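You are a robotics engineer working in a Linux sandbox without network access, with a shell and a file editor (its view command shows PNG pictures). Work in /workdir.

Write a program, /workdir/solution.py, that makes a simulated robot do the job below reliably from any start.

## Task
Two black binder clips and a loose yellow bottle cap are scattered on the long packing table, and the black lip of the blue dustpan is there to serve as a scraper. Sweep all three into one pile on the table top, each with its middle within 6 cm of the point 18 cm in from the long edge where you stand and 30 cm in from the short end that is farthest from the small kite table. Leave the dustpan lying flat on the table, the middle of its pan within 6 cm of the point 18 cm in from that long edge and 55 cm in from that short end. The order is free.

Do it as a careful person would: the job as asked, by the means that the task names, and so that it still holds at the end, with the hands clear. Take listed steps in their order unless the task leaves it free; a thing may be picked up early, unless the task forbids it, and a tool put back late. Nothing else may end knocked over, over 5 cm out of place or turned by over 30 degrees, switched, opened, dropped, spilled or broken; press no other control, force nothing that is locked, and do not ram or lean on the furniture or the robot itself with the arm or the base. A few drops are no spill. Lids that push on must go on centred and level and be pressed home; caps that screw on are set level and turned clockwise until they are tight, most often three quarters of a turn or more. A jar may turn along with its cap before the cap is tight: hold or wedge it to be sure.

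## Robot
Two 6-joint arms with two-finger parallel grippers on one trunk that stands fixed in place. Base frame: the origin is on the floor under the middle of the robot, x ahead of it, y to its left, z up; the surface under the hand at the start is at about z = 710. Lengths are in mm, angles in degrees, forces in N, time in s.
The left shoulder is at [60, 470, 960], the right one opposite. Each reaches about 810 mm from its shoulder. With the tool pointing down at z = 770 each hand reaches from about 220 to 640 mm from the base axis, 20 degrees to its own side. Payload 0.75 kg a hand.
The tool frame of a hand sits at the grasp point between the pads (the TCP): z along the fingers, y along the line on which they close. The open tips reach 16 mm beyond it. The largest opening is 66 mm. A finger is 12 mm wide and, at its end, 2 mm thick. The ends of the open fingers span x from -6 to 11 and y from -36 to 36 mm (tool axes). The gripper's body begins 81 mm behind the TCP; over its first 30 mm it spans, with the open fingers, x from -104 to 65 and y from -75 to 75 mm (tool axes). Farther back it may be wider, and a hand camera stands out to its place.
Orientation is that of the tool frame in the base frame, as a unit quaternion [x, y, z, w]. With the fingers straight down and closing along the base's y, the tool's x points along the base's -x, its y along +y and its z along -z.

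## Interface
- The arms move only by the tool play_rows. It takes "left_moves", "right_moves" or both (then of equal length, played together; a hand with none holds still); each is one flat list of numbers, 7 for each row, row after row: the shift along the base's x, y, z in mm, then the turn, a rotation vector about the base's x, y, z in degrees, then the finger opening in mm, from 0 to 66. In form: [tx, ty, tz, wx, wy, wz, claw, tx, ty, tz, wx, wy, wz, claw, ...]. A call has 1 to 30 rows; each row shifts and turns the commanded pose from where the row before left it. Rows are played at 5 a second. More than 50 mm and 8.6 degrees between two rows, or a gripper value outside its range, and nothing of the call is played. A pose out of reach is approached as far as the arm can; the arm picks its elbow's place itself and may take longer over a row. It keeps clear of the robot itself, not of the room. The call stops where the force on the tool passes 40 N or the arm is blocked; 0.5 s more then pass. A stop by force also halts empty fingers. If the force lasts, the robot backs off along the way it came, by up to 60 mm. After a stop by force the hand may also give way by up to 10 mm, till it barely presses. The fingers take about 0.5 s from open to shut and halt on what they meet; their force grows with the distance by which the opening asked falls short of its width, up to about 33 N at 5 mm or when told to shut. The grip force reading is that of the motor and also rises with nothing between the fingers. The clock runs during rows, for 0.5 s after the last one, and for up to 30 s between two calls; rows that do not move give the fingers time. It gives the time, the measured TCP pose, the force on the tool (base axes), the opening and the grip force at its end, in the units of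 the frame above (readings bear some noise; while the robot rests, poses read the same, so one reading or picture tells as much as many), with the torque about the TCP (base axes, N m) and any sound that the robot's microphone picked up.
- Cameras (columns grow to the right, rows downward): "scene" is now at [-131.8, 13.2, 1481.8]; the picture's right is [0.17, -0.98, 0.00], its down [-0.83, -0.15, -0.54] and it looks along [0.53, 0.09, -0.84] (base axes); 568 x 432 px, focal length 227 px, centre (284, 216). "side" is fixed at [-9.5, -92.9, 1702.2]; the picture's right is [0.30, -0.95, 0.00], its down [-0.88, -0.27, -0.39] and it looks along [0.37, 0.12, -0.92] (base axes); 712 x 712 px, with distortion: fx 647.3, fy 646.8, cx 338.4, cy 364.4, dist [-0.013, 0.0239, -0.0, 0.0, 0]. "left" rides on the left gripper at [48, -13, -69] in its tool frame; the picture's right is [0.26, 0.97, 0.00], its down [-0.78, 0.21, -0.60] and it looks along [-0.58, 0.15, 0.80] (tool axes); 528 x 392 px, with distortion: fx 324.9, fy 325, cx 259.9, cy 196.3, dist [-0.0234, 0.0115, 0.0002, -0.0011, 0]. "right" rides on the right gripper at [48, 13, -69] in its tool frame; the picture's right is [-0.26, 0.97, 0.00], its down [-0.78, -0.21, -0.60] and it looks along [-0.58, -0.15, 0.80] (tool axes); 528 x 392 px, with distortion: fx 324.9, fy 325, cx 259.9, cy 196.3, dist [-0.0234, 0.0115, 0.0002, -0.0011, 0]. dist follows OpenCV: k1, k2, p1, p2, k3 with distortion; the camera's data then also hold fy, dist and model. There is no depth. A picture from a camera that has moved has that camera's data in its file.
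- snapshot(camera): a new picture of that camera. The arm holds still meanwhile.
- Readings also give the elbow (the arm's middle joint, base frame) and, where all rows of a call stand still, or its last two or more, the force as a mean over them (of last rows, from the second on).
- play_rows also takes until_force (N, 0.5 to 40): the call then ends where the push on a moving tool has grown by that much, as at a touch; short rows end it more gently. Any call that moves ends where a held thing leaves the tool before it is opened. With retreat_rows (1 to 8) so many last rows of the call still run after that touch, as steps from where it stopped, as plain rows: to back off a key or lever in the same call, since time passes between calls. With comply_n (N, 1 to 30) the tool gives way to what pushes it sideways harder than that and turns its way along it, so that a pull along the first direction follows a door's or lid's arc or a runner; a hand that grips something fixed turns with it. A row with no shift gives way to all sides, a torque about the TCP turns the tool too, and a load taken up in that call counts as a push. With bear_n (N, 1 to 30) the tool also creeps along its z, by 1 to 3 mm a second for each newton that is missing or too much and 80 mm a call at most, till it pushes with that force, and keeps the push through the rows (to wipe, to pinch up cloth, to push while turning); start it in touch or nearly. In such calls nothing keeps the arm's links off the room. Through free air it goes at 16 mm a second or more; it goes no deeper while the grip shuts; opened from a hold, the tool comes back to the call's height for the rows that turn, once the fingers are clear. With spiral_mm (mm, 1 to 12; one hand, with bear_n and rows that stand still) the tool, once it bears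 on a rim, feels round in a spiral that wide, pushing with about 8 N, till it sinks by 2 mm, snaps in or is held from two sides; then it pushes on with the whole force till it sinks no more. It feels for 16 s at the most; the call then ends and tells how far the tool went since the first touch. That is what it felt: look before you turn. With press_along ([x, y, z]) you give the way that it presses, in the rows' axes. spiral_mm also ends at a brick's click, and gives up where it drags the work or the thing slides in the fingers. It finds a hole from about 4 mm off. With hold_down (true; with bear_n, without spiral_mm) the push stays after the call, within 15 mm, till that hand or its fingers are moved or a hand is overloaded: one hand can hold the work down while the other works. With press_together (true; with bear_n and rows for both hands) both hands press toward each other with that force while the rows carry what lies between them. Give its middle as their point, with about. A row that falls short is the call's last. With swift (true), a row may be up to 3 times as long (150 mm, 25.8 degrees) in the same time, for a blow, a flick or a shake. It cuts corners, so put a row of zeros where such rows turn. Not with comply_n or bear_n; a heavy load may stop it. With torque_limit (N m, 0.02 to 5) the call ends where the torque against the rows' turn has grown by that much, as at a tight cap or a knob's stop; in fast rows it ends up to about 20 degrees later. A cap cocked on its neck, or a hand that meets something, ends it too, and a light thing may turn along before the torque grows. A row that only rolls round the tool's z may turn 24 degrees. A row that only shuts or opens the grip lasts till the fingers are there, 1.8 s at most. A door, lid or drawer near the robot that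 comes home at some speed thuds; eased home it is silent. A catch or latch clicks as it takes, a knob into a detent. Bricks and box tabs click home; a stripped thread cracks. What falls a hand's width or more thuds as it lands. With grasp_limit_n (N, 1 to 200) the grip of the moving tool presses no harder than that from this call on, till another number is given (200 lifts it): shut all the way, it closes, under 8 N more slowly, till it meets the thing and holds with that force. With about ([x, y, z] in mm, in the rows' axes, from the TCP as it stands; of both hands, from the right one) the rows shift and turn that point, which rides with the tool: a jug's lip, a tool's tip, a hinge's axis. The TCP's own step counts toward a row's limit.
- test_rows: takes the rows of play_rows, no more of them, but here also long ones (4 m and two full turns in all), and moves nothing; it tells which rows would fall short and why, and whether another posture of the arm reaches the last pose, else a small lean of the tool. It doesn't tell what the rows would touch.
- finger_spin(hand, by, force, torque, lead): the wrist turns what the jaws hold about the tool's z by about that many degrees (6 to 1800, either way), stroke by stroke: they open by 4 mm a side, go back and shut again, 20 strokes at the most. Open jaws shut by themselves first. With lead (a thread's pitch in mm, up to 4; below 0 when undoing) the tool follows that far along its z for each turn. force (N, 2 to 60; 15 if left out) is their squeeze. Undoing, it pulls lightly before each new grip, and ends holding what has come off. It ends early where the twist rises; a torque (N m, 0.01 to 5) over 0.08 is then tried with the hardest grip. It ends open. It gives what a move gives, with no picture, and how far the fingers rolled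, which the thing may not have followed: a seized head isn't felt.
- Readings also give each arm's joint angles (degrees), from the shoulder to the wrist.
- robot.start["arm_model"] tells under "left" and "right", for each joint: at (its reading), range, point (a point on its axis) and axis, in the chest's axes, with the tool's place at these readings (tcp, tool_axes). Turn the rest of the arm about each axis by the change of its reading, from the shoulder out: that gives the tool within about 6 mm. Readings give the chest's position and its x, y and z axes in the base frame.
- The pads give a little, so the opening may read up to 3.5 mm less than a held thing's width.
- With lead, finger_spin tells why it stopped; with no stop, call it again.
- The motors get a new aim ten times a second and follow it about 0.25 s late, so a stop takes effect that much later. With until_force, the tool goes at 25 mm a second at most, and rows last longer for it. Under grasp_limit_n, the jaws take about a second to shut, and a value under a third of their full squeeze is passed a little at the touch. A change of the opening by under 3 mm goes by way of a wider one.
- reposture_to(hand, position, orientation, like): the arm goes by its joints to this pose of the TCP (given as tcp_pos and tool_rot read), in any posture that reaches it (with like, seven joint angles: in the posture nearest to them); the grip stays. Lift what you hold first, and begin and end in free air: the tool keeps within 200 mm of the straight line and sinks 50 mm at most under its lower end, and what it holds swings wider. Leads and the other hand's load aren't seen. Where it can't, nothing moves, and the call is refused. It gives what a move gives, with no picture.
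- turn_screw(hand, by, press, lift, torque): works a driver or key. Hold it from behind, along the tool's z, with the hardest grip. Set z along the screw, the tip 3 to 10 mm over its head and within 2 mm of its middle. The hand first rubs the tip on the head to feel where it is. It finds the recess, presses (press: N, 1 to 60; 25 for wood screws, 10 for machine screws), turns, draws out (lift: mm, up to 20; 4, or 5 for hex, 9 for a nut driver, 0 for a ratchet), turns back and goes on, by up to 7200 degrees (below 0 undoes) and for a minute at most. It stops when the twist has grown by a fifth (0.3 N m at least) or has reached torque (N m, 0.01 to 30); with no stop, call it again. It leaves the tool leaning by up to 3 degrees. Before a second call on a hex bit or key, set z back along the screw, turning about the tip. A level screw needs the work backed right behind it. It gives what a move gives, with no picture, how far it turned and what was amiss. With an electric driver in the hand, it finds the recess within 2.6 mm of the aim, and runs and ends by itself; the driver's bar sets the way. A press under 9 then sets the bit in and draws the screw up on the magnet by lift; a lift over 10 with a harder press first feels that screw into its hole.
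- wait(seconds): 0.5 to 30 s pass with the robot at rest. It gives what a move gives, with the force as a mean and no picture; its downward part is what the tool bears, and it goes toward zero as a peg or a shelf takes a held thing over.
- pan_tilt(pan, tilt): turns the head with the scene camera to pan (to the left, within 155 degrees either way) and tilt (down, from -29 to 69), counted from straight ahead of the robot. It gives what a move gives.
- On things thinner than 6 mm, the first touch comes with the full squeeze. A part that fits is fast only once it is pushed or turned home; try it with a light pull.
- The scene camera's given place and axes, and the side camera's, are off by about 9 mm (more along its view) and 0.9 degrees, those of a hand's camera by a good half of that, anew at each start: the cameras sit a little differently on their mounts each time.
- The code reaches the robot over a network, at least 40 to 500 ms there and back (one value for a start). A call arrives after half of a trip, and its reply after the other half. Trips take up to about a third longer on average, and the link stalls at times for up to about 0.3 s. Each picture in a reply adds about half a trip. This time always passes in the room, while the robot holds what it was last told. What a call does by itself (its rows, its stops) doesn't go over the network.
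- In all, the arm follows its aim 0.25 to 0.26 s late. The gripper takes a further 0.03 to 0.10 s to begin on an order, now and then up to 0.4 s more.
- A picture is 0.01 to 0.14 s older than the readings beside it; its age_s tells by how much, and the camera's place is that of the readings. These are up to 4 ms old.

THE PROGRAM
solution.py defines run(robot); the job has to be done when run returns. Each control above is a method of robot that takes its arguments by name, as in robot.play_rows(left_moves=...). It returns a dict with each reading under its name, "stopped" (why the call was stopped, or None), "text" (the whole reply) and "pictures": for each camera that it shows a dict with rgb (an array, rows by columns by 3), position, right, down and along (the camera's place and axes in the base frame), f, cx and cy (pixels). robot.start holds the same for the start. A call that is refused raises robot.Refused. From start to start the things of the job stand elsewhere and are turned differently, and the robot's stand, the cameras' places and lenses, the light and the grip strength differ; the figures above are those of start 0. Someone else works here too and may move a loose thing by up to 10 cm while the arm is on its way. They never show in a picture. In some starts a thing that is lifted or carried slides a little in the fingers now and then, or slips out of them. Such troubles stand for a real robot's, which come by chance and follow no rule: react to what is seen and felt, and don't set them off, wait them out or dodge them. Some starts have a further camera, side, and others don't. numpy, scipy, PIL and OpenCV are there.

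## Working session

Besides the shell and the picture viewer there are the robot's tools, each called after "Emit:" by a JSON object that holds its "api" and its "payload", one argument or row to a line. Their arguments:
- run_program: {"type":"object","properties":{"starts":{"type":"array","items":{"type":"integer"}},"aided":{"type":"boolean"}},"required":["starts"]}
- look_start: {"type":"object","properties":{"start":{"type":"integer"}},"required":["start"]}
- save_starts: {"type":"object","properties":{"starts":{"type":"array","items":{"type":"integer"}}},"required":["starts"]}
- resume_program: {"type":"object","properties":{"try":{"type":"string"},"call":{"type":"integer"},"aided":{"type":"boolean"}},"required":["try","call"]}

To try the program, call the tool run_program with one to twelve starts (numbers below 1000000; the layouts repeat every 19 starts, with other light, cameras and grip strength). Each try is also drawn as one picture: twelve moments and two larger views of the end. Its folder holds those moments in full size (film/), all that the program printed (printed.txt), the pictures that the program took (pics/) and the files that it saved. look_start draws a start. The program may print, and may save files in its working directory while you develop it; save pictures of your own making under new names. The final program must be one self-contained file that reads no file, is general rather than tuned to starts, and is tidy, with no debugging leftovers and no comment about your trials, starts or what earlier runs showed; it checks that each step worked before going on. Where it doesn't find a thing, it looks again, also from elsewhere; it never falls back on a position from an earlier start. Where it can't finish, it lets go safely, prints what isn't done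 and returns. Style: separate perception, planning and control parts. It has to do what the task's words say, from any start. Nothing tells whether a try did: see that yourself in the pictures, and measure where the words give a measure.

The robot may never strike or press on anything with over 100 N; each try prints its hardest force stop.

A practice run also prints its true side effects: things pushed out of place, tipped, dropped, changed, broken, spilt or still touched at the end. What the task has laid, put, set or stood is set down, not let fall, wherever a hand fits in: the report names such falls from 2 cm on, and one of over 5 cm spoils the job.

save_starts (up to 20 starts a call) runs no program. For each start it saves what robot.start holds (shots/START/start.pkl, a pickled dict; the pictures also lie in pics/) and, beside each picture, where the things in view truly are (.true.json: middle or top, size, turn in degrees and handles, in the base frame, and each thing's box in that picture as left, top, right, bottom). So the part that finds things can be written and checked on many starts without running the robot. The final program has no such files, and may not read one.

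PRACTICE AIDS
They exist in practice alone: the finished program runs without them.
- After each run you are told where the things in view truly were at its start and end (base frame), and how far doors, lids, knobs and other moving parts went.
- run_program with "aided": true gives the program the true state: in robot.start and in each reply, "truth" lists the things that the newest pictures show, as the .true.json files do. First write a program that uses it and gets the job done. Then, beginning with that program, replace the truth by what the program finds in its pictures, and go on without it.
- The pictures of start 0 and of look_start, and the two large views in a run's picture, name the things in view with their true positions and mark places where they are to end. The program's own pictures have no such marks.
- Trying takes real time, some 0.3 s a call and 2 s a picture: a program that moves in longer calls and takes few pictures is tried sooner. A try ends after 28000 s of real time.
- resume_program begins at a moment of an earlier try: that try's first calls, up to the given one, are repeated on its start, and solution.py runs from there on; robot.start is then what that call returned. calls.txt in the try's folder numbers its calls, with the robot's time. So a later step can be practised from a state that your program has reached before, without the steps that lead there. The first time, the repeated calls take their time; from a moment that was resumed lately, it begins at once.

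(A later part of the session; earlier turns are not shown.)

```bash
cd /workdir && cat src/20_planning.py
```

```text
# =============================================================================
# Planning
# =============================================================================

# The hinge angle is the pan's pitch plus the tool's lean away from the lip.
HANGING = 40.0          # usual hinge angle at which the handle rests against the hand
WIDEST_HINGE = 54.0     # the same once the handle has crept in the fingers
PRESS = 3.5             # the hinge is closed this much on landing and again along a stroke
BANK = 5.5              # tilted sideways by this much, the lip scrapes with one end only
CLEARANCE = 32.0        # at this height the lip passes over the things
BACK_OFF = 22.0         # the lip leaves the things by this much before it is lifted
ABOVE_GRIP = 80.0       # the open hand's height over the handle
MAX_REACH = 586.0       # from the shoulder to the wrist
PLATE_GAP = 20.0

THING_RADIUS, THING_HEIGHT = 16.0, 12.0
# For each kind of thing: its reach from its visible middle (a clip has wires), the
# share of the lip's sideways motion that it follows, how far short of the pile's
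# point it is left (as the first there, and beside others), and how far off it may end.
THING_REACH = {"cap": 17.0, "clip": 40.0}
FOLLOWING = {"cap": 0.3, "clip": 0.7}
STOP_SHORT = {"cap": (22.0, 28.0), "clip": (14.0, 22.0)}
IN_PILE = {"cap": 46.0, "clip": 35.0}
LEEWAY = 3.0            # a second look at a thing that has not moved may differ by this much
PAN_IN_PLACE = 45.0

# Plans are rated in points; one is worth about a millimetre of the way to the pile.
EXTRA_STROKE, DEAD_END, GOOD_ENOUGH, WORST_SCORE = 50.0, 60.0, 70.0, -200.0

HAND_POINTS = np.array(list(itertools.product((-104, -45, 10, 65), (-75, 0, 75), (-81, -125))))
PAN_POINTS = np.array(
    [(-x, side * PAN_HALF_WIDTH, top * min(PAN_HEIGHT, 0.3 * x))
     for x in np.linspace(0, PAN_DEPTH, 6) for side in (-1, 1) for top in (0, 1)]
    + [(-x, 0, z) for x in (260, 300, PAN_LENGTH) for z in (35, 62)])
TRAY_POINTS = np.array(list(itertools.product(
    np.linspace(-PAN_DEPTH, 0, 6), np.linspace(-PAN_HALF_WIDTH, PAN_HALF_WIDTH, 7), [0])))


@dataclass
class World:
    """What is known of the table and the things on it."""
    table: Table
    clutter: np.ndarray
    litter: list

    @property
    def pile(self):
        return self.table.place(*PILE_PLACE)

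    @property
    def pan_goal(self):
        return self.table.place(*PAN_PLACE)

    def in_pile(self, thing, leeway=0.0):
        return length(thing.xy - self.pile) <= IN_PILE[thing.kind] + leeway

    def strays(self):
        return [thing for thing in self.litter if not self.in_pile(thing, LEEWAY)]

    def stop_short(self, thing):
        crowded = any(self.in_pile(other, 15.0) for other in self.litter if other is not thing)
        return STOP_SHORT[thing.kind][crowded]

    def after(self, stroke):
        return replace(self, litter=[replace(t, xy=stroke.meeting(t)[0]) for t in self.litter])

    def all_found(self):
        return len(self.litter) == len(LITTER)

    def pan_in_place(self, pan):
        return length(pan.point(PAN_MIDDLE)[:2] - self.pan_goal) < PAN_IN_PLACE

    def clutter_at(self, xy):
        cells = np.round((xy - MAP_ORIGIN) / MAP_CELL).astype(int)
        cells = np.clip(cells, 0, np.array(self.clutter.shape) - 1)
        return self.clutter[cells[..., 0], cells[..., 1]]


def combinations(*choices):
    """One flat array for each list of choices, together running through them all."""
    return [a.ravel().astype(float) for a in np.meshgrid(*choices, indexing="ij")]


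def lack(value, wanted):
    return np.maximum(wanted - value, 0.0)


# -------------------------------------------------------------------- arms ---

def tool_holding(pan, hinge):
    return Pose(pan.point(GRIP), pan.rot @ turn("y", -hinge) @ TOOL_DOWN)


def pan_held_by(tool, hinge):
    rot = tool.rot @ TOOL_DOWN @ turn("y", hinge)
    return Pose(tool.pos - rot @ GRIP, rot)


def over(grasp, distance):
    """A pose from which the open fingers go to a grasp astride the handle."""
    closing = grasp.rot[..., 1]
    away = UP - closing * closing[..., 2:]
    return Pose(grasp.pos + distance * away / length(away)[..., None], grasp.rot)


def hover(pitch, hinge):
    """A lip height from which the pan may swing fully open and still clear the things."""
    steepest = np.minimum(pitch + lack(hinge, WIDEST_HINGE) + 2, 80.0)
    return CLEARANCE + ((turn("y", steepest) - turn("y", pitch)) @ GRIP)[..., 2]


def lookout(hand, x, y):
    """A tool pose whose camera looks down and inward along the table's near strip."""
    side = SIDE[hand]
    rot = turn("y", 16.0) @ turn("z", -105.0 * side) @ turn("y", 5.0) @ TOOL_DOWN
    return Pose(np.array([x, side * y, 1045.0]), rot)


PARKED = {hand: lookout(hand, 385.0, 410.0) for hand in HANDS}
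LOOKOUTS = {hand: [lookout(hand, 330.0, 230.0), lookout(hand, 470.0, 260.0)] for hand in HANDS}


@dataclass
class Posture:
    """Where an arm's elbow and wrist are, and its joint angles from the shoulder out."""
    elbow: np.ndarray
    wrist: np.ndarray
    swing: np.ndarray
    rise: np.ndarray
    stretch: np.ndarray
    roll: np.ndarray
    bend: np.ndarray
    twist: np.ndarray


def posture(hand, tool):
    wrist = tool.point([0, 0, -WRIST_TO_TCP])
    arm = wrist - SHOULDER[hand]
    span = np.clip(length(arm), 50.0, UPPER_ARM + FOREARM - 0.1)
    rise = np.arctan2(arm[..., 2], length(arm[..., :2])) + np.arccos(
        (UPPER_ARM ** 2 + span ** 2 - FOREARM ** 2) / (2 * UPPER_ARM * span))
    outward = heading(bearing(arm))
    elbow = SHOULDER[hand] + UPPER_ARM * at_height(outward * np.cos(rise)[..., None], np.sin(rise))
    forearm = (wrist - elbow) / length(wrist - elbow)[..., None]
    sideways = at_height(heading(bearing(arm) + 90), 0.0)
    fingers = tool.rot[..., 2]
    roll = np.arctan2((fingers * sideways).sum(-1), (fingers * np.cross(sideways, forearm)).sum(-1))
    local = (forearm[..., None, :] @ tool.rot)[..., 0, :]
    bend = np.arccos(np.clip(local[..., 2], -1, 1))
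    twist = np.arctan2(-local[..., 1], -local[..., 0])
    stretch = np.arccos((forearm * (SHOULDER[hand] - elbow)).sum(-1) / UPPER_ARM)
    return Posture(elbow, wrist, bearing(arm), *np.degrees([rise, stretch, roll, bend, twist]))


def trunk_gap(points):
    """The least distance of points from the plate, its legs and the arms' bases."""
    x, y, z = np.moveaxis(points, -1, 0)
    ahead, off_level = x - PLATE_FRONT, np.maximum(PLATE_BOTTOM - z, z - PLATE_TOP)
    plate = np.where((ahead > 0) & (off_level > 0), np.hypot(ahead, off_level),
                     np.maximum(ahead, off_level))
    posts = np.where((np.abs(y) > 330) | (z < PLATE_BOTTOM), x - 110.0, np.inf)
    return np.minimum(plate, posts).min(-1)


def hands_gap(tool, other_tool):
    return length(tool.point([0, 0, -100]) - other_tool.point([0, 0, -100])) - 260.0


def slack(hand, tool, pan=None):
    """Roughly how many mm tool poses stay from every limit; below 0 they are not allowed."""
    arm = posture(hand, tool)
    span = arm.wrist - SHOULDER[hand]
    limits = [MAX_REACH - length(span), length(span[..., :2]) - 150,
              3 * (70 - np.abs(arm.roll)), 3 * (166 - np.abs(arm.twist)),
              3 * (arm.bend - 12), 3 * (121 - arm.bend),
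              trunk_gap(tool.points(HAND_POINTS)) - PLATE_GAP / 2,
              hands_gap(tool, PARKED[OTHER[hand]])]
    if pan is not None:
        limits.append(trunk_gap(pan.points(PAN_POINTS)) - PLATE_GAP)
    return np.min(limits, axis=0)


def between(hand, start, end, step, turn_step):
    """Tool poses from just after start to end, turning the way that the wrist can."""
    def wound_yaw(tool):
        arm = posture(hand, tool)
        near = arm.swing + arm.twist
        return near + wrap(tool.yaw - near)

    yaws = wound_yaw(start), wound_yaw(end)
    tilt = turn("z", -yaws[0]) @ start.rot
    change = to_rotvec(turn("z", -yaws[1]) @ end.rot @ tilt.T)
    count = int(max(length(end.pos - start.pos) / step,
                    length(change + (yaws[1] - yaws[0]) * UP) / turn_step)) + 1
    share = np.arange(1, count + 1) / count
    return Pose(start.pos + np.outer(share, end.pos - start.pos),
                turn("z", np.interp(share, [0, 1], yaws)) @ from_rotvec(np.outer(share, change)) @ tilt)


def plan_carry(hand, start, end, hinge):
    """Waypoints that take the hanging pan from one tool pose to another, or None."""
    def slack_at(tools):
        return np.min(slack(hand, tools, pan_held_by(tools, hinge)))

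    def slack_along(way):
        return min(slack_at(between(hand, a, b, 30, 10)) for a, b in zip([start] + way, way))

    hubs = [np.array([x, SIDE[hand] * y]) for x in (330, 380, 430, 480) for y in (40, 130, 220, 310)]
    hubs.sort(key=lambda hub: length(hub - start.pos[:2]) + length(hub - end.pos[:2]))
    ways = [[end]] + [[Pose(at_height(hub, p.pos[2]), p.rot) for p in (start, end)] + [end]
                      for hub in hubs]
    for wanted in (15.0, 0.0):
        for way in ways:
            if slack_along(way) >= min(wanted, slack_at(start), slack_at(end)) - 3:
                return way
    return None


def hiding(hand, tool, pan, eye, places):
    """How deep (mm) the arm and the pan reach into the lines of sight to places."""
    arm = posture(hand, tool)
    links = [arm.elbow + share * (end - arm.elbow) for end in (arm.wrist, SHOULDER[hand])
             for share in np.linspace(0, 1, 5)]
    balls = [(np.stack(links, axis=-2), 65.0), (tool.points(HAND_POINTS), 40.0),
             (pan.points(np.vstack([TRAY_POINTS, PAN_POINTS])), 50.0)]
    depth = np.zeros(tool.pos.shape[:-1])
    for xy in places:
        sight = at_height(xy, LITTER_Z) - eye
        sight /= length(sight)
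        depth += np.max([lack(length(np.cross(centres - eye, sight)).min(-1), radius)
                         for centres, radius in balls], axis=0)
    return depth


def plan_stand_aside(world, hand, tool, hinge, eye, places):
    """Waypoints to a near pose in which the hanging pan hides none of the places."""
    if hiding(hand, tool, pan_held_by(tool, hinge), eye, places) == 0:
        return []
    x, y, yaw, pitch = combinations(range(280, 561, 40), SIDE[hand] * np.arange(-80, 481, 40),
                                    tool.yaw + np.arange(-120, 121, 30), (30, 45))
    hanging = tool_holding(pan_pose(np.c_[x, y], yaw, pitch, hover(pitch, hinge)), hinge)
    tools = Pose(np.c_[x, y, hanging.pos[:, 2]], hanging.rot)
    pans = pan_held_by(tools, hinge)
    cost = (length(tools.pos - tool.pos) + 2.5 * np.abs(yaw - tool.yaw)
            + 25 * hiding(hand, tools, pans, eye, places)
            + 8 * lack(world.table.inset(pans.point([-150, 0, 0])[:, :2]), 90))
    cost[slack(hand, tools, pans) < 15] = np.inf
    ways = (plan_carry(hand, tool, tools[i], hinge) for i in np.argsort(cost)[:8])
    return next((way for way in ways if way), [])


# ----------------------------------------------------------------- strokes ---

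@dataclass
class Stroke(Batch):
    """One straight pass of the lip over the table."""
    start: np.ndarray
    course: np.ndarray  # the way that the lip moves
    front: np.ndarray   # the way that its leading side faces
    travel: np.ndarray
    drawn: np.ndarray   # 1 if the hand goes ahead of the lip, 0 if it pushes it
    pitch: np.ndarray
    bank: np.ndarray    # above 0, the left end of the leading side is up
    score: np.ndarray

    def lip_at(self, travel):
        return self.start + np.asarray(travel)[..., None] * heading(self.course)

    def landing_points(self, sideways):
        return self.start[..., None, :] + heading(self.front + 90)[..., None, :] * sideways[:, None]

    def gap_at(self, sideways):
        """The lip's height over the table at places along it."""
        slope = np.radians(self.bank)[..., None]
        return PAN_HALF_WIDTH * np.abs(slope) + sideways * slope

    @property
    def overhang(self):
        """The pan's underside meets a thing this much sooner than the lip's edge."""
        return THING_HEIGHT / np.tan(np.radians(self.pitch))

    def stages(self, hinge):
        """Pairs of tool and pan poses: 3 to land, 3 to sweep, 3 to back off and lift."""
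        # Near the plate, the lip comes down from farther out and passes under it.
        nearest = self.landing_points(np.array([-1, 1]) * PAN_HALF_WIDTH)[..., 0].min(-1)
        above = self.start + np.multiply.outer(lack(nearest, PLATE_FRONT + 50), [1, 0])
        pressed, clear = hinge - 2 * PRESS, self.lip_at(self.travel - BACK_OFF)
        # A drawn lip would swing on into the things if lifted before the hinge is open.
        lifted = np.where(self.drawn > 0, max(hinge, HANGING), pressed)
        yaw, bank = self.front + 180 * self.drawn, self.bank * (1 - 2 * self.drawn)
        stages = []
        for lip, lift, angle, if_stuck in (
                (above, hover(self.pitch, hinge), hinge, hinge),
                (self.start, CLEARANCE, hinge, hinge),
                (self.start, 0.0, hinge, hinge),
                (self.start, 0.0, hinge - PRESS, hinge - PRESS),
                (self.lip_at(self.travel / 2), 0.0, hinge - 1.5 * PRESS, hinge - 1.5 * PRESS),
                (self.lip_at(self.travel), 0.0, pressed, pressed),
                (clear, 0.0, pressed, pressed),
                (clear, 0.0, lifted, pressed),
                (clear, hover(self.pitch, lifted), lifted, pressed)):
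            tool = tool_holding(pan_pose(lip, yaw, self.pitch, lift, bank), angle)
            stages.append((tool, pan_held_by(tool, if_stuck)))
        return stages

    def relation(self, xy, travel=0.0):
        """How far a place lies ahead of the lip, and how far to the left of its middle."""
        away = xy - self.lip_at(travel)
        return (away * heading(self.front)).sum(-1), (away * heading(self.front + 90)).sum(-1)

    def meeting(self, thing):
        """Where a thing ends up, and whether the lip may instead lose it on the way."""
        ahead, _ = self.relation(thing.xy)
        forward, leftward = np.moveaxis(heading(self.course - self.front), -1, 0)
        free_run = (ahead - THING_RADIUS - self.drawn * self.overhang) / forward
        _, met_at = self.relation(thing.xy, free_run)
        shove = lack(free_run, self.travel) * ((ahead > 0) & (np.abs(met_at) < PAN_HALF_WIDTH + 28))
        slip = (1 - FOLLOWING[thing.kind]) * shove * leftward
        way = shove[..., None] * heading(self.course) - slip[..., None] * heading(self.front + 90)
        contact = np.stack([met_at, met_at - slip], axis=-1)
        grazed = (np.abs(contact) > PAN_HALF_WIDTH - 30) | (self.gap_at(contact) > 7.5)
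        return thing.xy + way, grazed.any(-1)


def work_left(world, thing, xy):
    """A cost for a thing lying at xy: one more stroke unless it is well inside the pile."""
    distance = length(xy - world.pile)
    outside = np.clip((distance - IN_PILE[thing.kind] + 10) / 10, 0, 1)
    awkward = lack(xy[..., 0], PLATE_FRONT + 100) + lack(world.table.inset(xy), 90)
    hemmed_in = np.mean([world.clutter_at(xy + radius * heading(angle)) > 0
                         for radius in (30, 60) for angle in range(0, 360, 45)], axis=0)
    return 0.6 * distance + 90 * outside + 2 * awkward + 80 * hemmed_in


def candidate_strokes(target, aims, distance):
    """Strokes that move a thing by a distance in one of some directions."""
    aim, skew, offset, banked, pitch, drawn = combinations(
        aims, (0, -11, 11, -21, 21), (0, -35, 35, -60, 60, -80, 80), (0, 1), (31, 39, 47, 55), (0, 1))
    front = aim + FOLLOWING[target.kind] * skew
    run_up = THING_REACH[target.kind] + 18.0
    travel = (run_up - THING_RADIUS + distance * heading(front - aim)[:, 0]) / heading(skew)[:, 0]
    effort = 0.004 * offset ** 2 + 0.06 * (pitch - 44 + 5 * drawn) ** 2 + np.abs(skew) + 15 * banked
    strokes = Stroke(target.xy + heading(front + 90) * offset[:, None], front - skew, front,
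                     travel, drawn, pitch, BANK * banked * np.sign(offset), -effort)
    strokes.start = strokes.lip_at(-(run_up + drawn * strokes.overhang) / heading(skew)[:, 0])
    return strokes[~strokes.meeting(target)[1] & ((banked == 0) | (offset != 0))]


def litter_score(world, strokes, thing):
    """What strokes gain or spoil for one thing; -inf where they must not be made."""
    ahead, sideways = strokes.relation(thing.xy)
    under_pan = (ahead > 0) == (strokes.drawn > 0)
    landing = np.hypot(lack(under_pan * strokes.overhang, np.abs(ahead)),
                       lack(PAN_HALF_WIDTH, np.abs(sideways)))
    farthest, grazed = strokes.meeting(thing)
    after = np.where(grazed[:, None], thing.xy, farthest)
    score = (work_left(world, thing, thing.xy) - work_left(world, thing, after)
             - 4 * lack(landing, THING_REACH[thing.kind] + 12)
             - grazed * np.minimum(length(farthest - thing.xy), 40))
    allowed = ((landing > 25)
               & (world.table.inset(farthest) >= min(70, world.table.inset(thing.xy) - 5))
               & (farthest[:, 0] >= min(PLATE_FRONT + 80, thing.xy[0] - 5)))
    return np.where(allowed, score, -np.inf)


def clutter_score(world, strokes):
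    """Penalties for how far strokes may shift the middles of other things.

    A lip that runs into a flat thing shoves it along; one that lands on it takes it
    less far. Pushed across its end, a long thing turns more than it shifts.
    """
    sideways = np.r_[-140, np.linspace(-125, 125, 17), 140]
    chance = (np.where(np.abs(sideways) < 130, 1.0, 0.35)
              * np.interp(strokes.gap_at(sideways), [4, 10], [1.0, 0.1]))
    progress = np.linspace(0, 1, 12)
    way = (strokes.lip_at(strokes.travel) - strokes.start)[:, None] * progress[:, None]
    met = world.clutter_at(strokes.landing_points(sideways)[:, None] + way[:, :, None])
    score = np.zeros(len(met))
    for number in np.flatnonzero(np.bincount(met.ravel())[1:]) + 1:
        touch = ((met == number) * chance[:, None]).max(2)
        share = (touch * (1.05 - progress)).max(1) * np.where(touch[:, 0] == 1, 0.6, 1.0)
        points = MAP_XY[world.clutter == number]
        lengthwise = bearing(points.mean(0) - points[np.argmin(length(points - world.pile))])
        shift = share * strokes.travel * length(heading(strokes.course - lengthwise) * [1.0, 0.4])
        score -= 3 * shift
    return score


def edge_score(world, strokes):
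    """Penalties for a pan that lands beyond the table's edge."""
    lip = strokes.landing_points(np.linspace(-PAN_HALF_WIDTH, PAN_HALF_WIDTH, 17))
    overboard = (world.table.inset(lip) < 8).mean(1)
    weight = strokes.start + heading(strokes.front) * np.where(strokes.drawn > 0, 100, -100)[:, None]
    score = -25 * overboard - 0.3 * lack(world.table.inset(weight), 30)
    return np.where((overboard < 0.6) | (strokes.drawn > 0), score, -np.inf)


def rated(world, strokes, target, made):
    """The strokes that may be made, with their scores; repeating an earlier one rates lower."""
    for thing in world.litter:
        gain = litter_score(world, strokes, thing)
        strokes.score += gain if thing is target else np.minimum(gain, 0.2 * gain)
    strokes.score += clutter_score(world, strokes) + edge_score(world, strokes)
    for earlier in made:
        strokes.score -= 25 * ((strokes.drawn == earlier.drawn)
                               & (np.abs(wrap(strokes.front - earlier.front)) < 25)
                               & (length(strokes.start - earlier.start) < 80))
    return strokes[strokes.score > WORST_SCORE]


def best_in_reach(strokes, hand, hinge):
    """The best of the rated strokes that a hand can make, or None."""
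    best, order = None, np.argsort(-strokes.score)
    for first in range(0, len(order), 300):
        some = strokes[order[first:first + 300]]
        if best is not None and best.score >= some.score[0]:
            break
        room = np.min([slack(hand, *stage) for stage in some.stages(hinge)], axis=0)
        some.score = np.where(room >= 0, some.score - lack(room, 20), -np.inf)
        if some.score.max() > (-np.inf if best is None else best.score):
            best = some[np.argmax(some.score)]
    return best


@dataclass
class StrokePlanner:
    """Chooses strokes for one hand, leaving to the other what it does better by `loyalty`."""
    hand: str
    hinge: float
    loyalty: float
    made: list

    def best_of(self, world, target, aims, distance):
        """For each hand that can move a thing so: its best stroke's worth, the hand and the stroke."""
        strokes = rated(world, candidate_strokes(target, aims, distance), target, self.made)
        for hand in HANDS:
            own = hand == self.hand
            if stroke := best_in_reach(strokes, hand, self.hinge if own else HANGING):
                yield stroke.score - (0.0 if own else self.loyalty), hand, stroke

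    def direct(self, world, index):
        thing = world.litter[index]
        way = world.pile - thing.xy
        aims = bearing(way) + np.array([0, -1, 1]) * np.degrees(np.arctan2(16, length(way)))
        return self.best_of(world, thing, aims, length(way) - world.stop_short(thing))

    def detours(self, world, index):
        """First strokes to places from which a second one does better."""
        thing = world.litter[index]
        way = world.pile - thing.xy
        for veer, distance in itertools.product(range(-80, 81, 20), (45, 90, 150)):
            if length(way - distance * heading(bearing(way) + veer)) > length(way) + 30:
                continue
            for worth, hand, stroke in self.best_of(world, thing, [bearing(way) + veer], distance):
                rest = [option[0] for option in self.direct(world.after(stroke), index)]
                yield worth - EXTRA_STROKE + max(rest + [-DEAD_END]), hand, stroke

    def next_stroke(self, world):
        best_worth, best = WORST_SCORE, None
        for index, thing in enumerate(world.litter):
            if world.in_pile(thing):
                continue
            options = list(self.direct(world, index))
            if all(worth < work_left(world, thing, thing.xy) - GOOD_ENOUGH for worth, *_ in options):
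                options += self.detours(world, index)
            for worth, hand, stroke in sorted(options, key=lambda option: option[0])[-1:]:
                if hand == self.hand and worth > best_worth:
                    best_worth, best = worth, stroke
        return best


# ------------------------------------------------- picking up, laying down ---

@dataclass
class Rest(Batch):
    """Where the pan lies, and how a hand gets it up from there or down to there."""
    lip: np.ndarray
    yaw: np.ndarray
    lean: np.ndarray
    slide: np.ndarray   # away from the plate, before the pan's rear comes up

    def stages(self, hinge):
        """Pairs of tool and pan poses, from lying flat to hanging."""
        out = self.lip + np.multiply.outer(self.slide, [1.0, 0.0])
        steep = np.clip(hinge - self.lean, 10.0, 40.0)
        stages = []
        for lip, pitch, lift, angle in (
                (self.lip, 0.0, 0.0, self.lean),
                (self.lip, 4.0, 0.0, self.lean + 4),
                (out, 6.0, 0.0, self.lean + 6),
                (out, (6 + steep) / 2, 0.0, (self.lean + 6 + hinge) / 2),
                (out, steep, 0.0, hinge),
                (out, steep, hover(steep, hinge), hinge)):
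            pan = pan_pose(lip, self.yaw, pitch, lift)
            stages.append((tool_holding(pan, angle), pan))
        return stages

    def slack(self, hand, hinge):
        stages = self.stages(hinge)
        return np.min([slack(hand, over(stages[0][0], ABOVE_GRIP)), 10 * (hinge + 3 - self.lean)]
                      + [slack(hand, *stage) for stage in stages], axis=0)

    def effort(self):
        return 0.03 * (self.lean - 8) ** 2 + 0.15 * self.slide

    def litter_gap(self, litter):
        """The least distance between the tray and the things, all along the slide."""
        gap = np.full(np.shape(self.yaw), np.inf)
        for thing, share in itertools.product(litter, (0, 0.5, 1)):
            away = thing.xy - self.lip - np.multiply.outer(self.slide, [share, 0])
            along = np.abs((away * heading(self.yaw)).sum(-1) + PAN_DEPTH / 2)
            beside = np.abs((away * heading(self.yaw + 90)).sum(-1))
            distance = np.hypot(lack(PAN_DEPTH / 2, along), lack(PAN_HALF_WIDTH, beside))
            gap = np.minimum(gap, distance - THING_REACH[thing.kind])
        return gap


LEANS = (-30, -15, 0, 8, 16, 24)
SLIDES = (0, 35, 70, 120)


def plan_rests(world, hand, hinge, lips, yaws):
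    """For each flat pose of the pan, a hand's best Rest and its cost (inf if there is none)."""
    index, lean, slide = combinations(range(len(yaws)), LEANS, SLIDES)
    rests = Rest(lips[index.astype(int)], yaws[index.astype(int)], lean, slide)
    room = rests.slack(hand, hinge)
    cost = rests.effort() + 1.5 * lack(room, 25) + 2 * lack(rests.litter_gap(world.litter), 15)
    cost = np.where(room >= 0, cost, np.inf).reshape(len(yaws), -1)
    return rests[np.arange(len(yaws)) * cost.shape[1] + cost.argmin(1)], cost.min(1)


def plan_pick_up(world, hand, pan):
    rests, cost = plan_rests(world, hand, HANGING, pan.pos[None, :2], np.array([pan.yaw]))
    return rests[0] if np.isfinite(cost[0]) else None


def plan_pull_out(world, hand, pan):
    """For a pan that cannot be lifted where it lies: a grasp and where to slide it; or None."""
    dx, dy, spin = combinations(range(0, 161, 40), (-60, 0, 60), (-25, 0, 25))
    yaws = pan.yaw + spin
    lips = pan.point(GRIP)[:2] + np.c_[dx, dy] - GRIP[0] * heading(yaws)
    place_cost = np.hypot(dx, dy) + 3 * np.abs(spin) + plan_rests(world, hand, HANGING, lips, yaws)[1]
    lean, roll, flip = combinations(range(-40, 21, 10), range(-40, 41, 10), (0, 180))
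    holds = turn("x", roll) @ turn("y", -lean) @ turn("z", flip) @ TOOL_DOWN
    grasps, ends = (Pose(np.tile(pose.point(GRIP), (len(holds), 1)), pose.rot @ holds)
                    for pose in (pan, pan_pose(lips, yaws)[np.argmin(place_cost)]))
    room = np.min([slack(hand, tools) for tools in (over(grasps, ABOVE_GRIP), grasps, ends)], axis=0)
    cost = np.where(room >= 0, np.hypot(lean, roll) + flip + 2 * lack(room, 15), np.inf)
    best = np.argmin(cost)
    return (grasps[best], ends[best]) if np.isfinite(cost[best] + place_cost.min()) else None


def plan_lay_down(world, hand, hinge, taker=None):
    """Where to lay the pan: at its goal, or near it for a hand to take again; or None."""
    offsets = [range(-24, 25, 12)] * 2 if taker is None else [range(-64, 161, 32), range(-160, 449, 32)]
    dx, dy, yaws = combinations(*offsets, range(-180, 180, 15))
    lips = world.pan_goal + np.c_[dx, dy] - PAN_MIDDLE[0] * heading(yaws)
    pans = pan_pose(lips, yaws)
    trays = pans.points(TRAY_POINTS)[..., :2]
    inset = world.table.inset(trays).min(1)
    gap = Rest(lips, yaws, 0 * yaws, 0 * yaws).litter_gap(world.litter)
    cost = (np.hypot(dx, dy) * (1.2 if taker is None else 0.1) + lack(inset, 25)
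            + 600 * (world.clutter_at(trays) > 0).mean(1))
    for thing in world.litter:
        cost += 0.4 * lack(length(pans.point([-300, 0, 0])[:, :2] - thing.xy), 90)
    free = np.flatnonzero((inset > 0) & (gap > 8))
    if not len(free):
        return None
    rests, own_cost = plan_rests(world, hand, hinge, lips[free], yaws[free])
    cost = cost[free] + own_cost
    if taker is not None:
        cost += plan_rests(world, taker, HANGING, lips[free], yaws[free])[1]
    return rests[np.argmin(cost)] if np.isfinite(cost.min()) else None
```

```bash
cd /workdir && cat src/30_control.py
```

```text
# =============================================================================
# Control
# =============================================================================

ROW_LIMIT = (49.0, 8.4)     # mm and degrees for each row
FREE_PACE = (42.0, 7.5)
CARRY_PACE = (28.0, 6.0)
FINE_PACE = (13.0, 3.5)
ROWS_PER_CALL = 30
HEAD_ANGLES, HEAD_TILT = (0, 12, -12), 66

# Degrees by which the shoulder and the elbow stay behind their commands; the
# last two grow with the hand's distance from the shoulder, in mm.
FRICTION_LAG = np.array([0.65, 0.5])
FRICTION_LAG_PER_MM = np.array([0.0012, 0.0])
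SAG_PER_MM = np.array([0.0031, 0.0])


class Setback(Exception):
    """A step did not work, and the job has to take it up anew."""


class GiveUp(Exception):
    """The job cannot go on."""


class Rig:
    """The robot, with its latest readings and its calibrated scene camera."""

    def __init__(self, robot):
        self.robot = robot
        self.readings = robot.start
        self.head_angle = self.head_camera = None
        self.arms = {hand: Arm(self, hand) for hand in HANDS}

    def play(self, hand, rows):
        for first in range(0, len(rows), ROWS_PER_CALL):
            moves = np.ravel(rows[first:first + ROWS_PER_CALL]).tolist()
            try:
                self.readings = self.robot.play_rows(**{f"{hand}_moves": moves})
            except self.robot.Refused as refusal:
                raise Setback(f"a move of the {hand} arm was refused: {refusal}") from refusal
            if self.readings["stopped"]:
                raise Setback(f"the {hand} arm stopped: {self.readings['stopped']}")

    def view(self, camera):
        tools = [arm.tool for arm in self.arms.values() if arm.hand != camera]
        return View(self.robot.snapshot(camera=camera)["pictures"][camera], tools)

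    def scene(self):
        view = self.view("scene")
        if self.head_camera is None:
            self.head_camera = calibrate_head(view)
        return view.seen_from(self.head_camera)

    def scenes(self):
        """Views from the head: as it stands, and then turned elsewhere."""
        for angle in sorted(HEAD_ANGLES, key=lambda angle: angle != self.head_angle):
            if angle != self.head_angle:
                self.readings = self.robot.pan_tilt(pan=angle, tilt=HEAD_TILT)
                self.head_angle, self.head_camera = angle, None
            yield self.scene()


class Arm:
    """Moves one hand to true poses.

    The commands lead the soft joints by their usual lag, and each move starts
    from the measured pose, which takes up the rest. The readings' own error,
    once a camera has shown it, is kept in axes that turn with the arm.
    """

    def __init__(self, rig, hand):
        self.rig, self.hand = rig, hand
        self.opening = OPEN
        self.shift_error, self.turn_error = np.zeros(3), np.zeros(3)
        self.drive = np.zeros(2)    # the way that shoulder and elbow last ran, from -1 to 1
        self.finger_mask = View(rig.readings["pictures"][hand]).black
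        self.parked = False

    def reading(self):
        readings = self.rig.readings
        return Pose(np.array(readings[f"{self.hand}_tcp_pos"], float),
                    Rotation.from_quat(readings[f"{self.hand}_tool_rot"]).as_matrix())

    def axes_at(self, tool):
        return turn("z", bearing(tool.pos - SHOULDER[self.hand]))

    def with_error(self, tool, sign):
        axes = sign * self.axes_at(tool)
        return tool.nudged(axes @ self.shift_error, axes @ self.turn_error, tool.pos)

    @property
    def tool(self):
        return self.with_error(self.reading(), 1)

    def is_truly_at(self, tool):
        reading, axes = self.reading(), self.axes_at(tool)
        self.shift_error = (tool.pos - reading.pos) @ axes
        self.turn_error = to_rotvec(tool.rot @ reading.rot.T) @ axes

    def holds_handle(self):
        return self.opening == 0 and 14 < self.rig.readings[f"{self.hand}_opening"] < 32

    def command_for(self, tool):
        arm = posture(self.hand, tool)
        reach = length((tool.pos - SHOULDER[self.hand])[:2])
        lag = SAG_PER_MM * reach + self.drive * (FRICTION_LAG + FRICTION_LAG_PER_MM * reach)
        axis = at_height(heading(arm.swing - 90), 0.0)
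        return tool.nudged(0, lag[1] * axis, arm.elbow).nudged(0, lag[0] * axis, SHOULDER[self.hand])

    def rows_for(self, last, tool):
        before, old, new = self.command_for(last), posture(self.hand, last), posture(self.hand, tool)
        run = np.array([new.rise - old.rise, new.stretch - old.stretch])
        self.drive = np.clip(self.drive + run / 0.2, -1, 1)
        after = self.command_for(tool)
        step = np.array([after.pos - before.pos, to_rotvec(after.rot @ before.rot.T)])
        count = int(np.max(length(step) / ROW_LIMIT)) + 1
        return [np.append(step / count, self.opening)] * count

    def move(self, waypoints, pace):
        rows, last = [], self.reading()
        for waypoint in waypoints:
            for tool in between(self.hand, last, self.with_error(waypoint, -1), *pace):
                rows += self.rows_for(last, tool)
                last = tool
        self.parked = False
        try:
            self.rig.play(self.hand, rows)
        except Setback:
            self.drive = np.array([-1.0, 0.0])      # a stop leaves the command with no lead
            raise
        if self.opening == 0 and not self.holds_handle():
            raise Setback("the dustpan left the fingers")

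    def settle(self, tool, within=4.0, tries=2):
        for _ in range(tries):
            off = length(tool.pos - self.tool.pos), 3 * length(to_rotvec(tool.rot @ self.tool.rot.T))
            if max(off) > within:
                self.move([tool], FINE_PACE)

    def grip(self, opening):
        self.opening = opening
        self.rig.play(self.hand, [[0.0] * 6 + [opening]] * 3)

    def park(self):
        if not self.parked:
            self.move([raised(self.tool, lack(self.tool.pos[2], TABLE_Z + 140)), PARKED[self.hand]],
                      FREE_PACE)
            self.parked = True

    def view(self):
        """A picture from the open hand. What is black in all of them is its fingers."""
        view = self.rig.view(self.hand)
        self.finger_mask = self.finger_mask & view.black
        return view
```

```bash
cd /workdir && cat src/40_job.py
```

```text
# =============================================================================
# The job
# =============================================================================

MAX_STEPS = 50
MAX_STROKES_IN_HOLD = 5


def merged(known, seen):
    """Sightings from one more view added to those from the views before."""
    known = list(known)
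    earlier = list(known)
    for thing in seen:
        twins = [t for t in earlier if t.kind == thing.kind and length(t.xy - thing.xy) < 30]
        if twins:
            earlier = [t for t in earlier if t is not twins[0]]
        elif sum(t.kind == thing.kind for t in known) < LITTER.count(thing.kind):
            known.append(thing)
    return known


class Job:
    def __init__(self, robot):
        self.rig = Rig(robot)
        self.world = None
        self.clear_view = None      # the last look at the table with both hands away
        self.pan = None             # where the pan lay in it
        self.pan_was_set_down = True
        self.holder = None          # the arm that has the pan
        self.hinge = HANGING
        self.next_hand = "right"
        self.handed_over = False
        self.just_surprised = False
        self.missed_with_pan_up = False
        self.strokes = []
        self.strokes_in_hold = 0
        self.expected = []          # where the things should be after the last stroke

    # ------------------------------------------------------------ looking ---

    def hand_views(self):
        """Views from the free hands: from where they are parked, then from elsewhere."""
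        free = [arm for arm in self.rig.arms.values() if arm is not self.holder]
        for arm in free:
            arm.park()
            yield arm.view()
        for number, arm in itertools.product(range(2), free):
            pose = LOOKOUTS[arm.hand][number]
            if self.holder is None or hands_gap(pose, self.holder.tool) > 20:
                arm.move([pose], FREE_PACE)
                view = arm.view()
                arm.park()
                yield view

    def survey(self):
        """Find the table's corner. The plate hides its long edge from the head."""
        for scene in self.rig.scenes():
            if table := find_short_end(scene):
                break
        else:
            raise GiveUp("the table's end was not found")
        litter = find_litter(scene, table)
        for view in self.hand_views():
            found = register(view, table, litter, edge_known=False)
            if found:
                self.world = World(found[1], np.zeros(MAP_XY.shape[:2], int), litter)
                return
        raise GiveUp("the table's long edge was not found")

    def search(self, scene, known=()):
        """Look for the litter, from as many places as it takes."""
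        table = self.world.table
        litter = merged(find_litter(scene, table), known)
        views = self.hand_views()
        while len(litter) < len(LITTER) and (view := next(views, None)):
            found = register(view, table, litter, edge_known=True)
            if found:
                litter = merged(litter, find_litter(found[0], table))
        return litter

    def look_with_free_hands(self):
        self.park_both()
        if self.world is None:
            self.survey()
        for scene in self.rig.scenes():
            self.clear_view, self.pan = scene, find_pan(scene)
            if self.pan is not None:
                break
        world = self.world
        world.litter = self.search(self.clear_view)
        self.expected = [thing.xy for thing in world.litter]
        if self.pan is not None:
            world.clutter = find_clutter(self.clear_view, world.table, world.litter, self.pan)

    def look_past_pan(self):
        """Find the litter while the pan is held, moving it out of the way as needed."""
        arm, places, litter = self.holder, self.expected, []
        scene = self.rig.scene()
        self.check_hold(scene)
        for _ in range(2):
            if way := plan_stand_aside(self.world, arm.hand, arm.tool, self.hinge, scene.camera.pos, places):
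                arm.move(way, CARRY_PACE)
                scene = self.rig.scene()
                self.check_hold(scene)
            litter = self.search(scene, litter)
            if len(litter) == len(LITTER):
                break
            places = [thing.xy for thing in self.world.litter] + [self.held_pan().pos[:2]]
        self.world.litter = litter
        self.missed_with_pan_up = not self.world.all_found()
        self.expected = [thing.xy for thing in litter]

    def held_pan(self):
        return pan_held_by(self.holder.tool, self.hinge)

    def check_hold(self, scene):
        """See how the pan hangs now, since it may have slid in the fingers."""
        error = held_pan_error(scene, self.held_pan())
        if error is not None:
            shift, rotvec, swing = error
            tool = self.holder.tool
            self.holder.is_truly_at(tool.nudged(shift, rotvec, tool.pos))
            self.hinge += swing

    def hold_is_sound(self):
        return -8 < self.hinge < WIDEST_HINGE + 3

    def confirm_before_landing(self):
        """With the pan in the air, check the hold and that no thing has left its place."""
        scene = self.rig.scene()
        self.check_hold(scene)
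        moved = any(all(length(seen.xy - thing.xy) > 26 for thing in self.world.litter)
                    for seen in find_litter(scene, self.world.table))
        self.just_surprised = moved and not self.just_surprised
        if self.just_surprised:
            raise Setback("a thing is not where it was seen")

    def confirm_pan_stayed(self):
        if pan_mismatch(self.rig.scene(), self.pan) > pan_mismatch(self.clear_view, self.pan) + 0.01:
            raise Setback("the dustpan is not where it was seen")

    # ------------------------------------------------------------- acting ---

    def line_up(self, arm, grasp):
        """Bring the hand over the handle, and see from the pan where it truly is."""
        arm.move([raised(over(grasp, ABOVE_GRIP), 50), over(grasp, ABOVE_GRIP)], FREE_PACE)
        for distance in (ABOVE_GRIP, ABOVE_GRIP + 40):
            arm.settle(over(grasp, distance), within=12.0)
            self.confirm_pan_stayed()
            view = calibrate_hand(arm.view(), arm.reading(), arm.finger_mask)
            if tool := tool_over_pan(view, arm.reading(), self.pan):
                arm.is_truly_at(tool)
                return
        raise Setback("the dustpan is not under the hand")

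    def take_hold(self, arm, grasp):
        self.line_up(arm, grasp)
        arm.move([over(grasp, 45), over(grasp, 25)], FINE_PACE)
        arm.move([grasp], FINE_PACE)
        arm.settle(grasp, within=3.0)
        self.confirm_pan_stayed()
        self.holder = arm
        arm.grip(0.0)
        if not arm.holds_handle():
            raise Setback("the fingers missed the handle")

    def pull_out(self, arm, grasp, end):
        self.take_hold(arm, grasp)
        try:
            arm.move([end], FINE_PACE)
        finally:
            self.let_go()

    def pick_up(self, arm, rest):
        self.hinge, self.strokes_in_hold = HANGING, 0
        self.take_hold(arm, tool_holding(self.pan, rest.lean))
        stages = [tool for tool, _ in rest.stages(HANGING)]
        arm.move(stages[1:3], FINE_PACE)
        self.pan_was_set_down = False
        arm.move(stages[3:], FINE_PACE)

    def carry(self, tool):
        arm = self.holder
        way = plan_carry(arm.hand, arm.tool, tool, self.hinge)
        if way is None:
            raise Setback("there is no clear way for the dustpan")
        arm.move(way, CARRY_PACE)

    def sweep(self, stroke):
        self.strokes_in_hold += 1
        self.carry(stroke.stages(self.hinge)[0][0])
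        self.confirm_before_landing()
        if not self.hold_is_sound():
            raise Setback("the dustpan has slid in the fingers")
        self.strokes.append(stroke)
        self.expected = [thing.xy for thing in self.world.after(stroke).litter]
        stages = [tool for tool, _ in stroke.stages(self.hinge)]
        self.hinge -= 2 * PRESS
        for part in (stages[1:2], stages[2:4], stages[4:5], stages[5:6], stages[6:7], stages[7:]):
            self.holder.move(part, FINE_PACE)

    def lay_down(self, rest):
        self.carry(rest.stages(self.hinge)[-1][0])
        self.confirm_before_landing()
        self.next_hand, self.handed_over = OTHER[self.holder.hand], True
        self.lower(rest)
        self.let_go()

    def lower(self, rest):
        stages = [tool for tool, _ in rest.stages(self.hinge)][::-1]
        for part in (stages[1:3], stages[3:5], [raised(stages[5], -3)]):
            self.holder.move(part, FINE_PACE)
        self.pan_was_set_down = True

    def let_go(self):
        arm = self.holder
        arm.grip(OPEN)
        self.holder = None
        arm.is_truly_at(arm.reading())
        arm.move([over(arm.tool, lack(arm.tool.pos[2], TABLE_Z + GRIP[2] + ABOVE_GRIP))], CARRY_PACE)

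    def lift_clear(self):
        """Get the lip off the table again after a move that was cut short."""
        pan, tool = self.held_pan(), self.holder.tool
        if pan.pos[2] < TABLE_Z + CLEARANCE / 2:
            outward = lack(pan.points(PAN_POINTS)[:, 0].min(), PLATE_FRONT + PLATE_GAP)
            shift = [outward, 0.0, TABLE_Z + 2 * CLEARANCE - pan.pos[2]]
            self.holder.move([Pose(tool.pos + shift, tool.rot)], FINE_PACE)

    def park_both(self):
        for arm in self.rig.arms.values():
            arm.park()

    # ----------------------------------------------------------- deciding ---

    def best_stroke(self, hand, hinge=HANGING):
        """A hand's next stroke. Once the pan has changed hands, it does so less readily."""
        loyalty = 60 if self.handed_over else 30
        return StrokePlanner(hand, hinge, loyalty, self.strokes).next_stroke(self.world)

    def sweeper(self, first):
        """The hand that has a stroke to make with a fresh grip, or None."""
        return next((hand for hand in (first, OTHER[first]) if self.best_stroke(hand)), None)

    def best_rest(self, taker):
        """Where to lay the pan for a taker (None: for good), or else for any hand."""
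        hand = self.holder.hand
        rests = (plan_lay_down(self.world, hand, self.hinge, who) for who in (taker, OTHER[hand], hand))
        return next(filter(None, rests), None)

    def step_with_pan(self):
        """Make one stroke, or lay the pan down: at its goal, or to be taken again."""
        self.lift_clear()
        self.look_past_pan()
        world, hand, hinge = self.world, self.holder.hand, self.hinge
        grip_is_good = self.strokes_in_hold < MAX_STROKES_IN_HOLD and self.hold_is_sound()
        if grip_is_good and (stroke := self.best_stroke(hand, hinge)):
            self.sweep(stroke)
        elif rest := self.best_rest(self.sweeper(OTHER[hand])):
            self.lay_down(rest)
        elif stroke := StrokePlanner(hand, hinge, np.inf, self.strokes).next_stroke(world):
            self.sweep(stroke)
        else:
            raise GiveUp("no stroke is left and there is no room for the dustpan")

    def step_without_pan(self):
        """Look at everything and pick the pan up. Returns False if it is no longer needed."""
        self.look_with_free_hands()
        if self.pan is None:
            raise GiveUp("the dustpan is not seen lying on the table")
        sweeper = self.sweeper(self.next_hand) if self.world.strays() else None
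        laid = self.pan_was_set_down and self.world.pan_in_place(self.pan)
        may_cover_a_thing = not self.world.all_found() and not self.missed_with_pan_up
        if sweeper is None and laid and not may_cover_a_thing:
            return False
        first = sweeper or self.next_hand
        for hand in (first, OTHER[first]):
            if rest := plan_pick_up(self.world, hand, self.pan):
                self.pick_up(self.rig.arms[hand], rest)
                return True
        for hand in (first, OTHER[first]):
            if pull := plan_pull_out(self.world, hand, self.pan):
                self.pull_out(self.rig.arms[hand], *pull)
                return True
        raise GiveUp("the dustpan's handle is out of reach")

    def work(self):
        for _ in range(MAX_STEPS):
            try:
                if self.holder is not None and not self.holder.holds_handle():
                    self.let_go()
                if self.holder is not None:
                    self.step_with_pan()
                elif not self.step_without_pan():
                    return
            except Setback as setback:
                print(f"Trying again: {setback}")
        raise GiveUp("too many attempts were needed")

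    def leave_safely(self):
        """Put the pan down if it is still held, and take the hands away."""
        if self.holder is not None and self.holder.holds_handle():
            self.lift_clear()
            arm, pan, rest = self.holder, self.held_pan(), self.best_rest(None)
            way = rest and plan_carry(arm.hand, arm.tool, rest.stages(self.hinge)[-1][0], self.hinge)
            arm.move(way or [], CARRY_PACE)
            self.lower(rest if way else Rest(pan.pos[:2], pan.yaw, 8.0, 0.0))
        if self.holder is not None:
            self.let_go()
        self.park_both()
        if self.world is not None:
            self.look_with_free_hands()

    def not_done(self):
        """What the last look showed to be left, in words."""
        if self.world is None:
            return ["nothing has been swept, and the dustpan has not been moved"]
        left = [f"a {thing.kind} is not in the pile" for thing in self.world.strays()]
        if not self.world.all_found():
            left.append("not all three things were found")
        if self.holder is not None or self.pan is None or not self.world.pan_in_place(self.pan):
            left.append("the dustpan does not lie at its place")
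        return left


def run(robot):
    job = Job(robot)
    try:
        job.work()
    except GiveUp as reason:
        print(f"Stopping, as {reason}.")
        for _ in range(3):
            try:
                job.leave_safely()
                break
            except Setback as setback:
                print(f"While stopping, {setback}.")
    if left := job.not_done():
        print(f"Not done: {'; '.join(left)}.")
    else:
        print("The clips and the cap are in the pile, and the dustpan lies at its place.")
```

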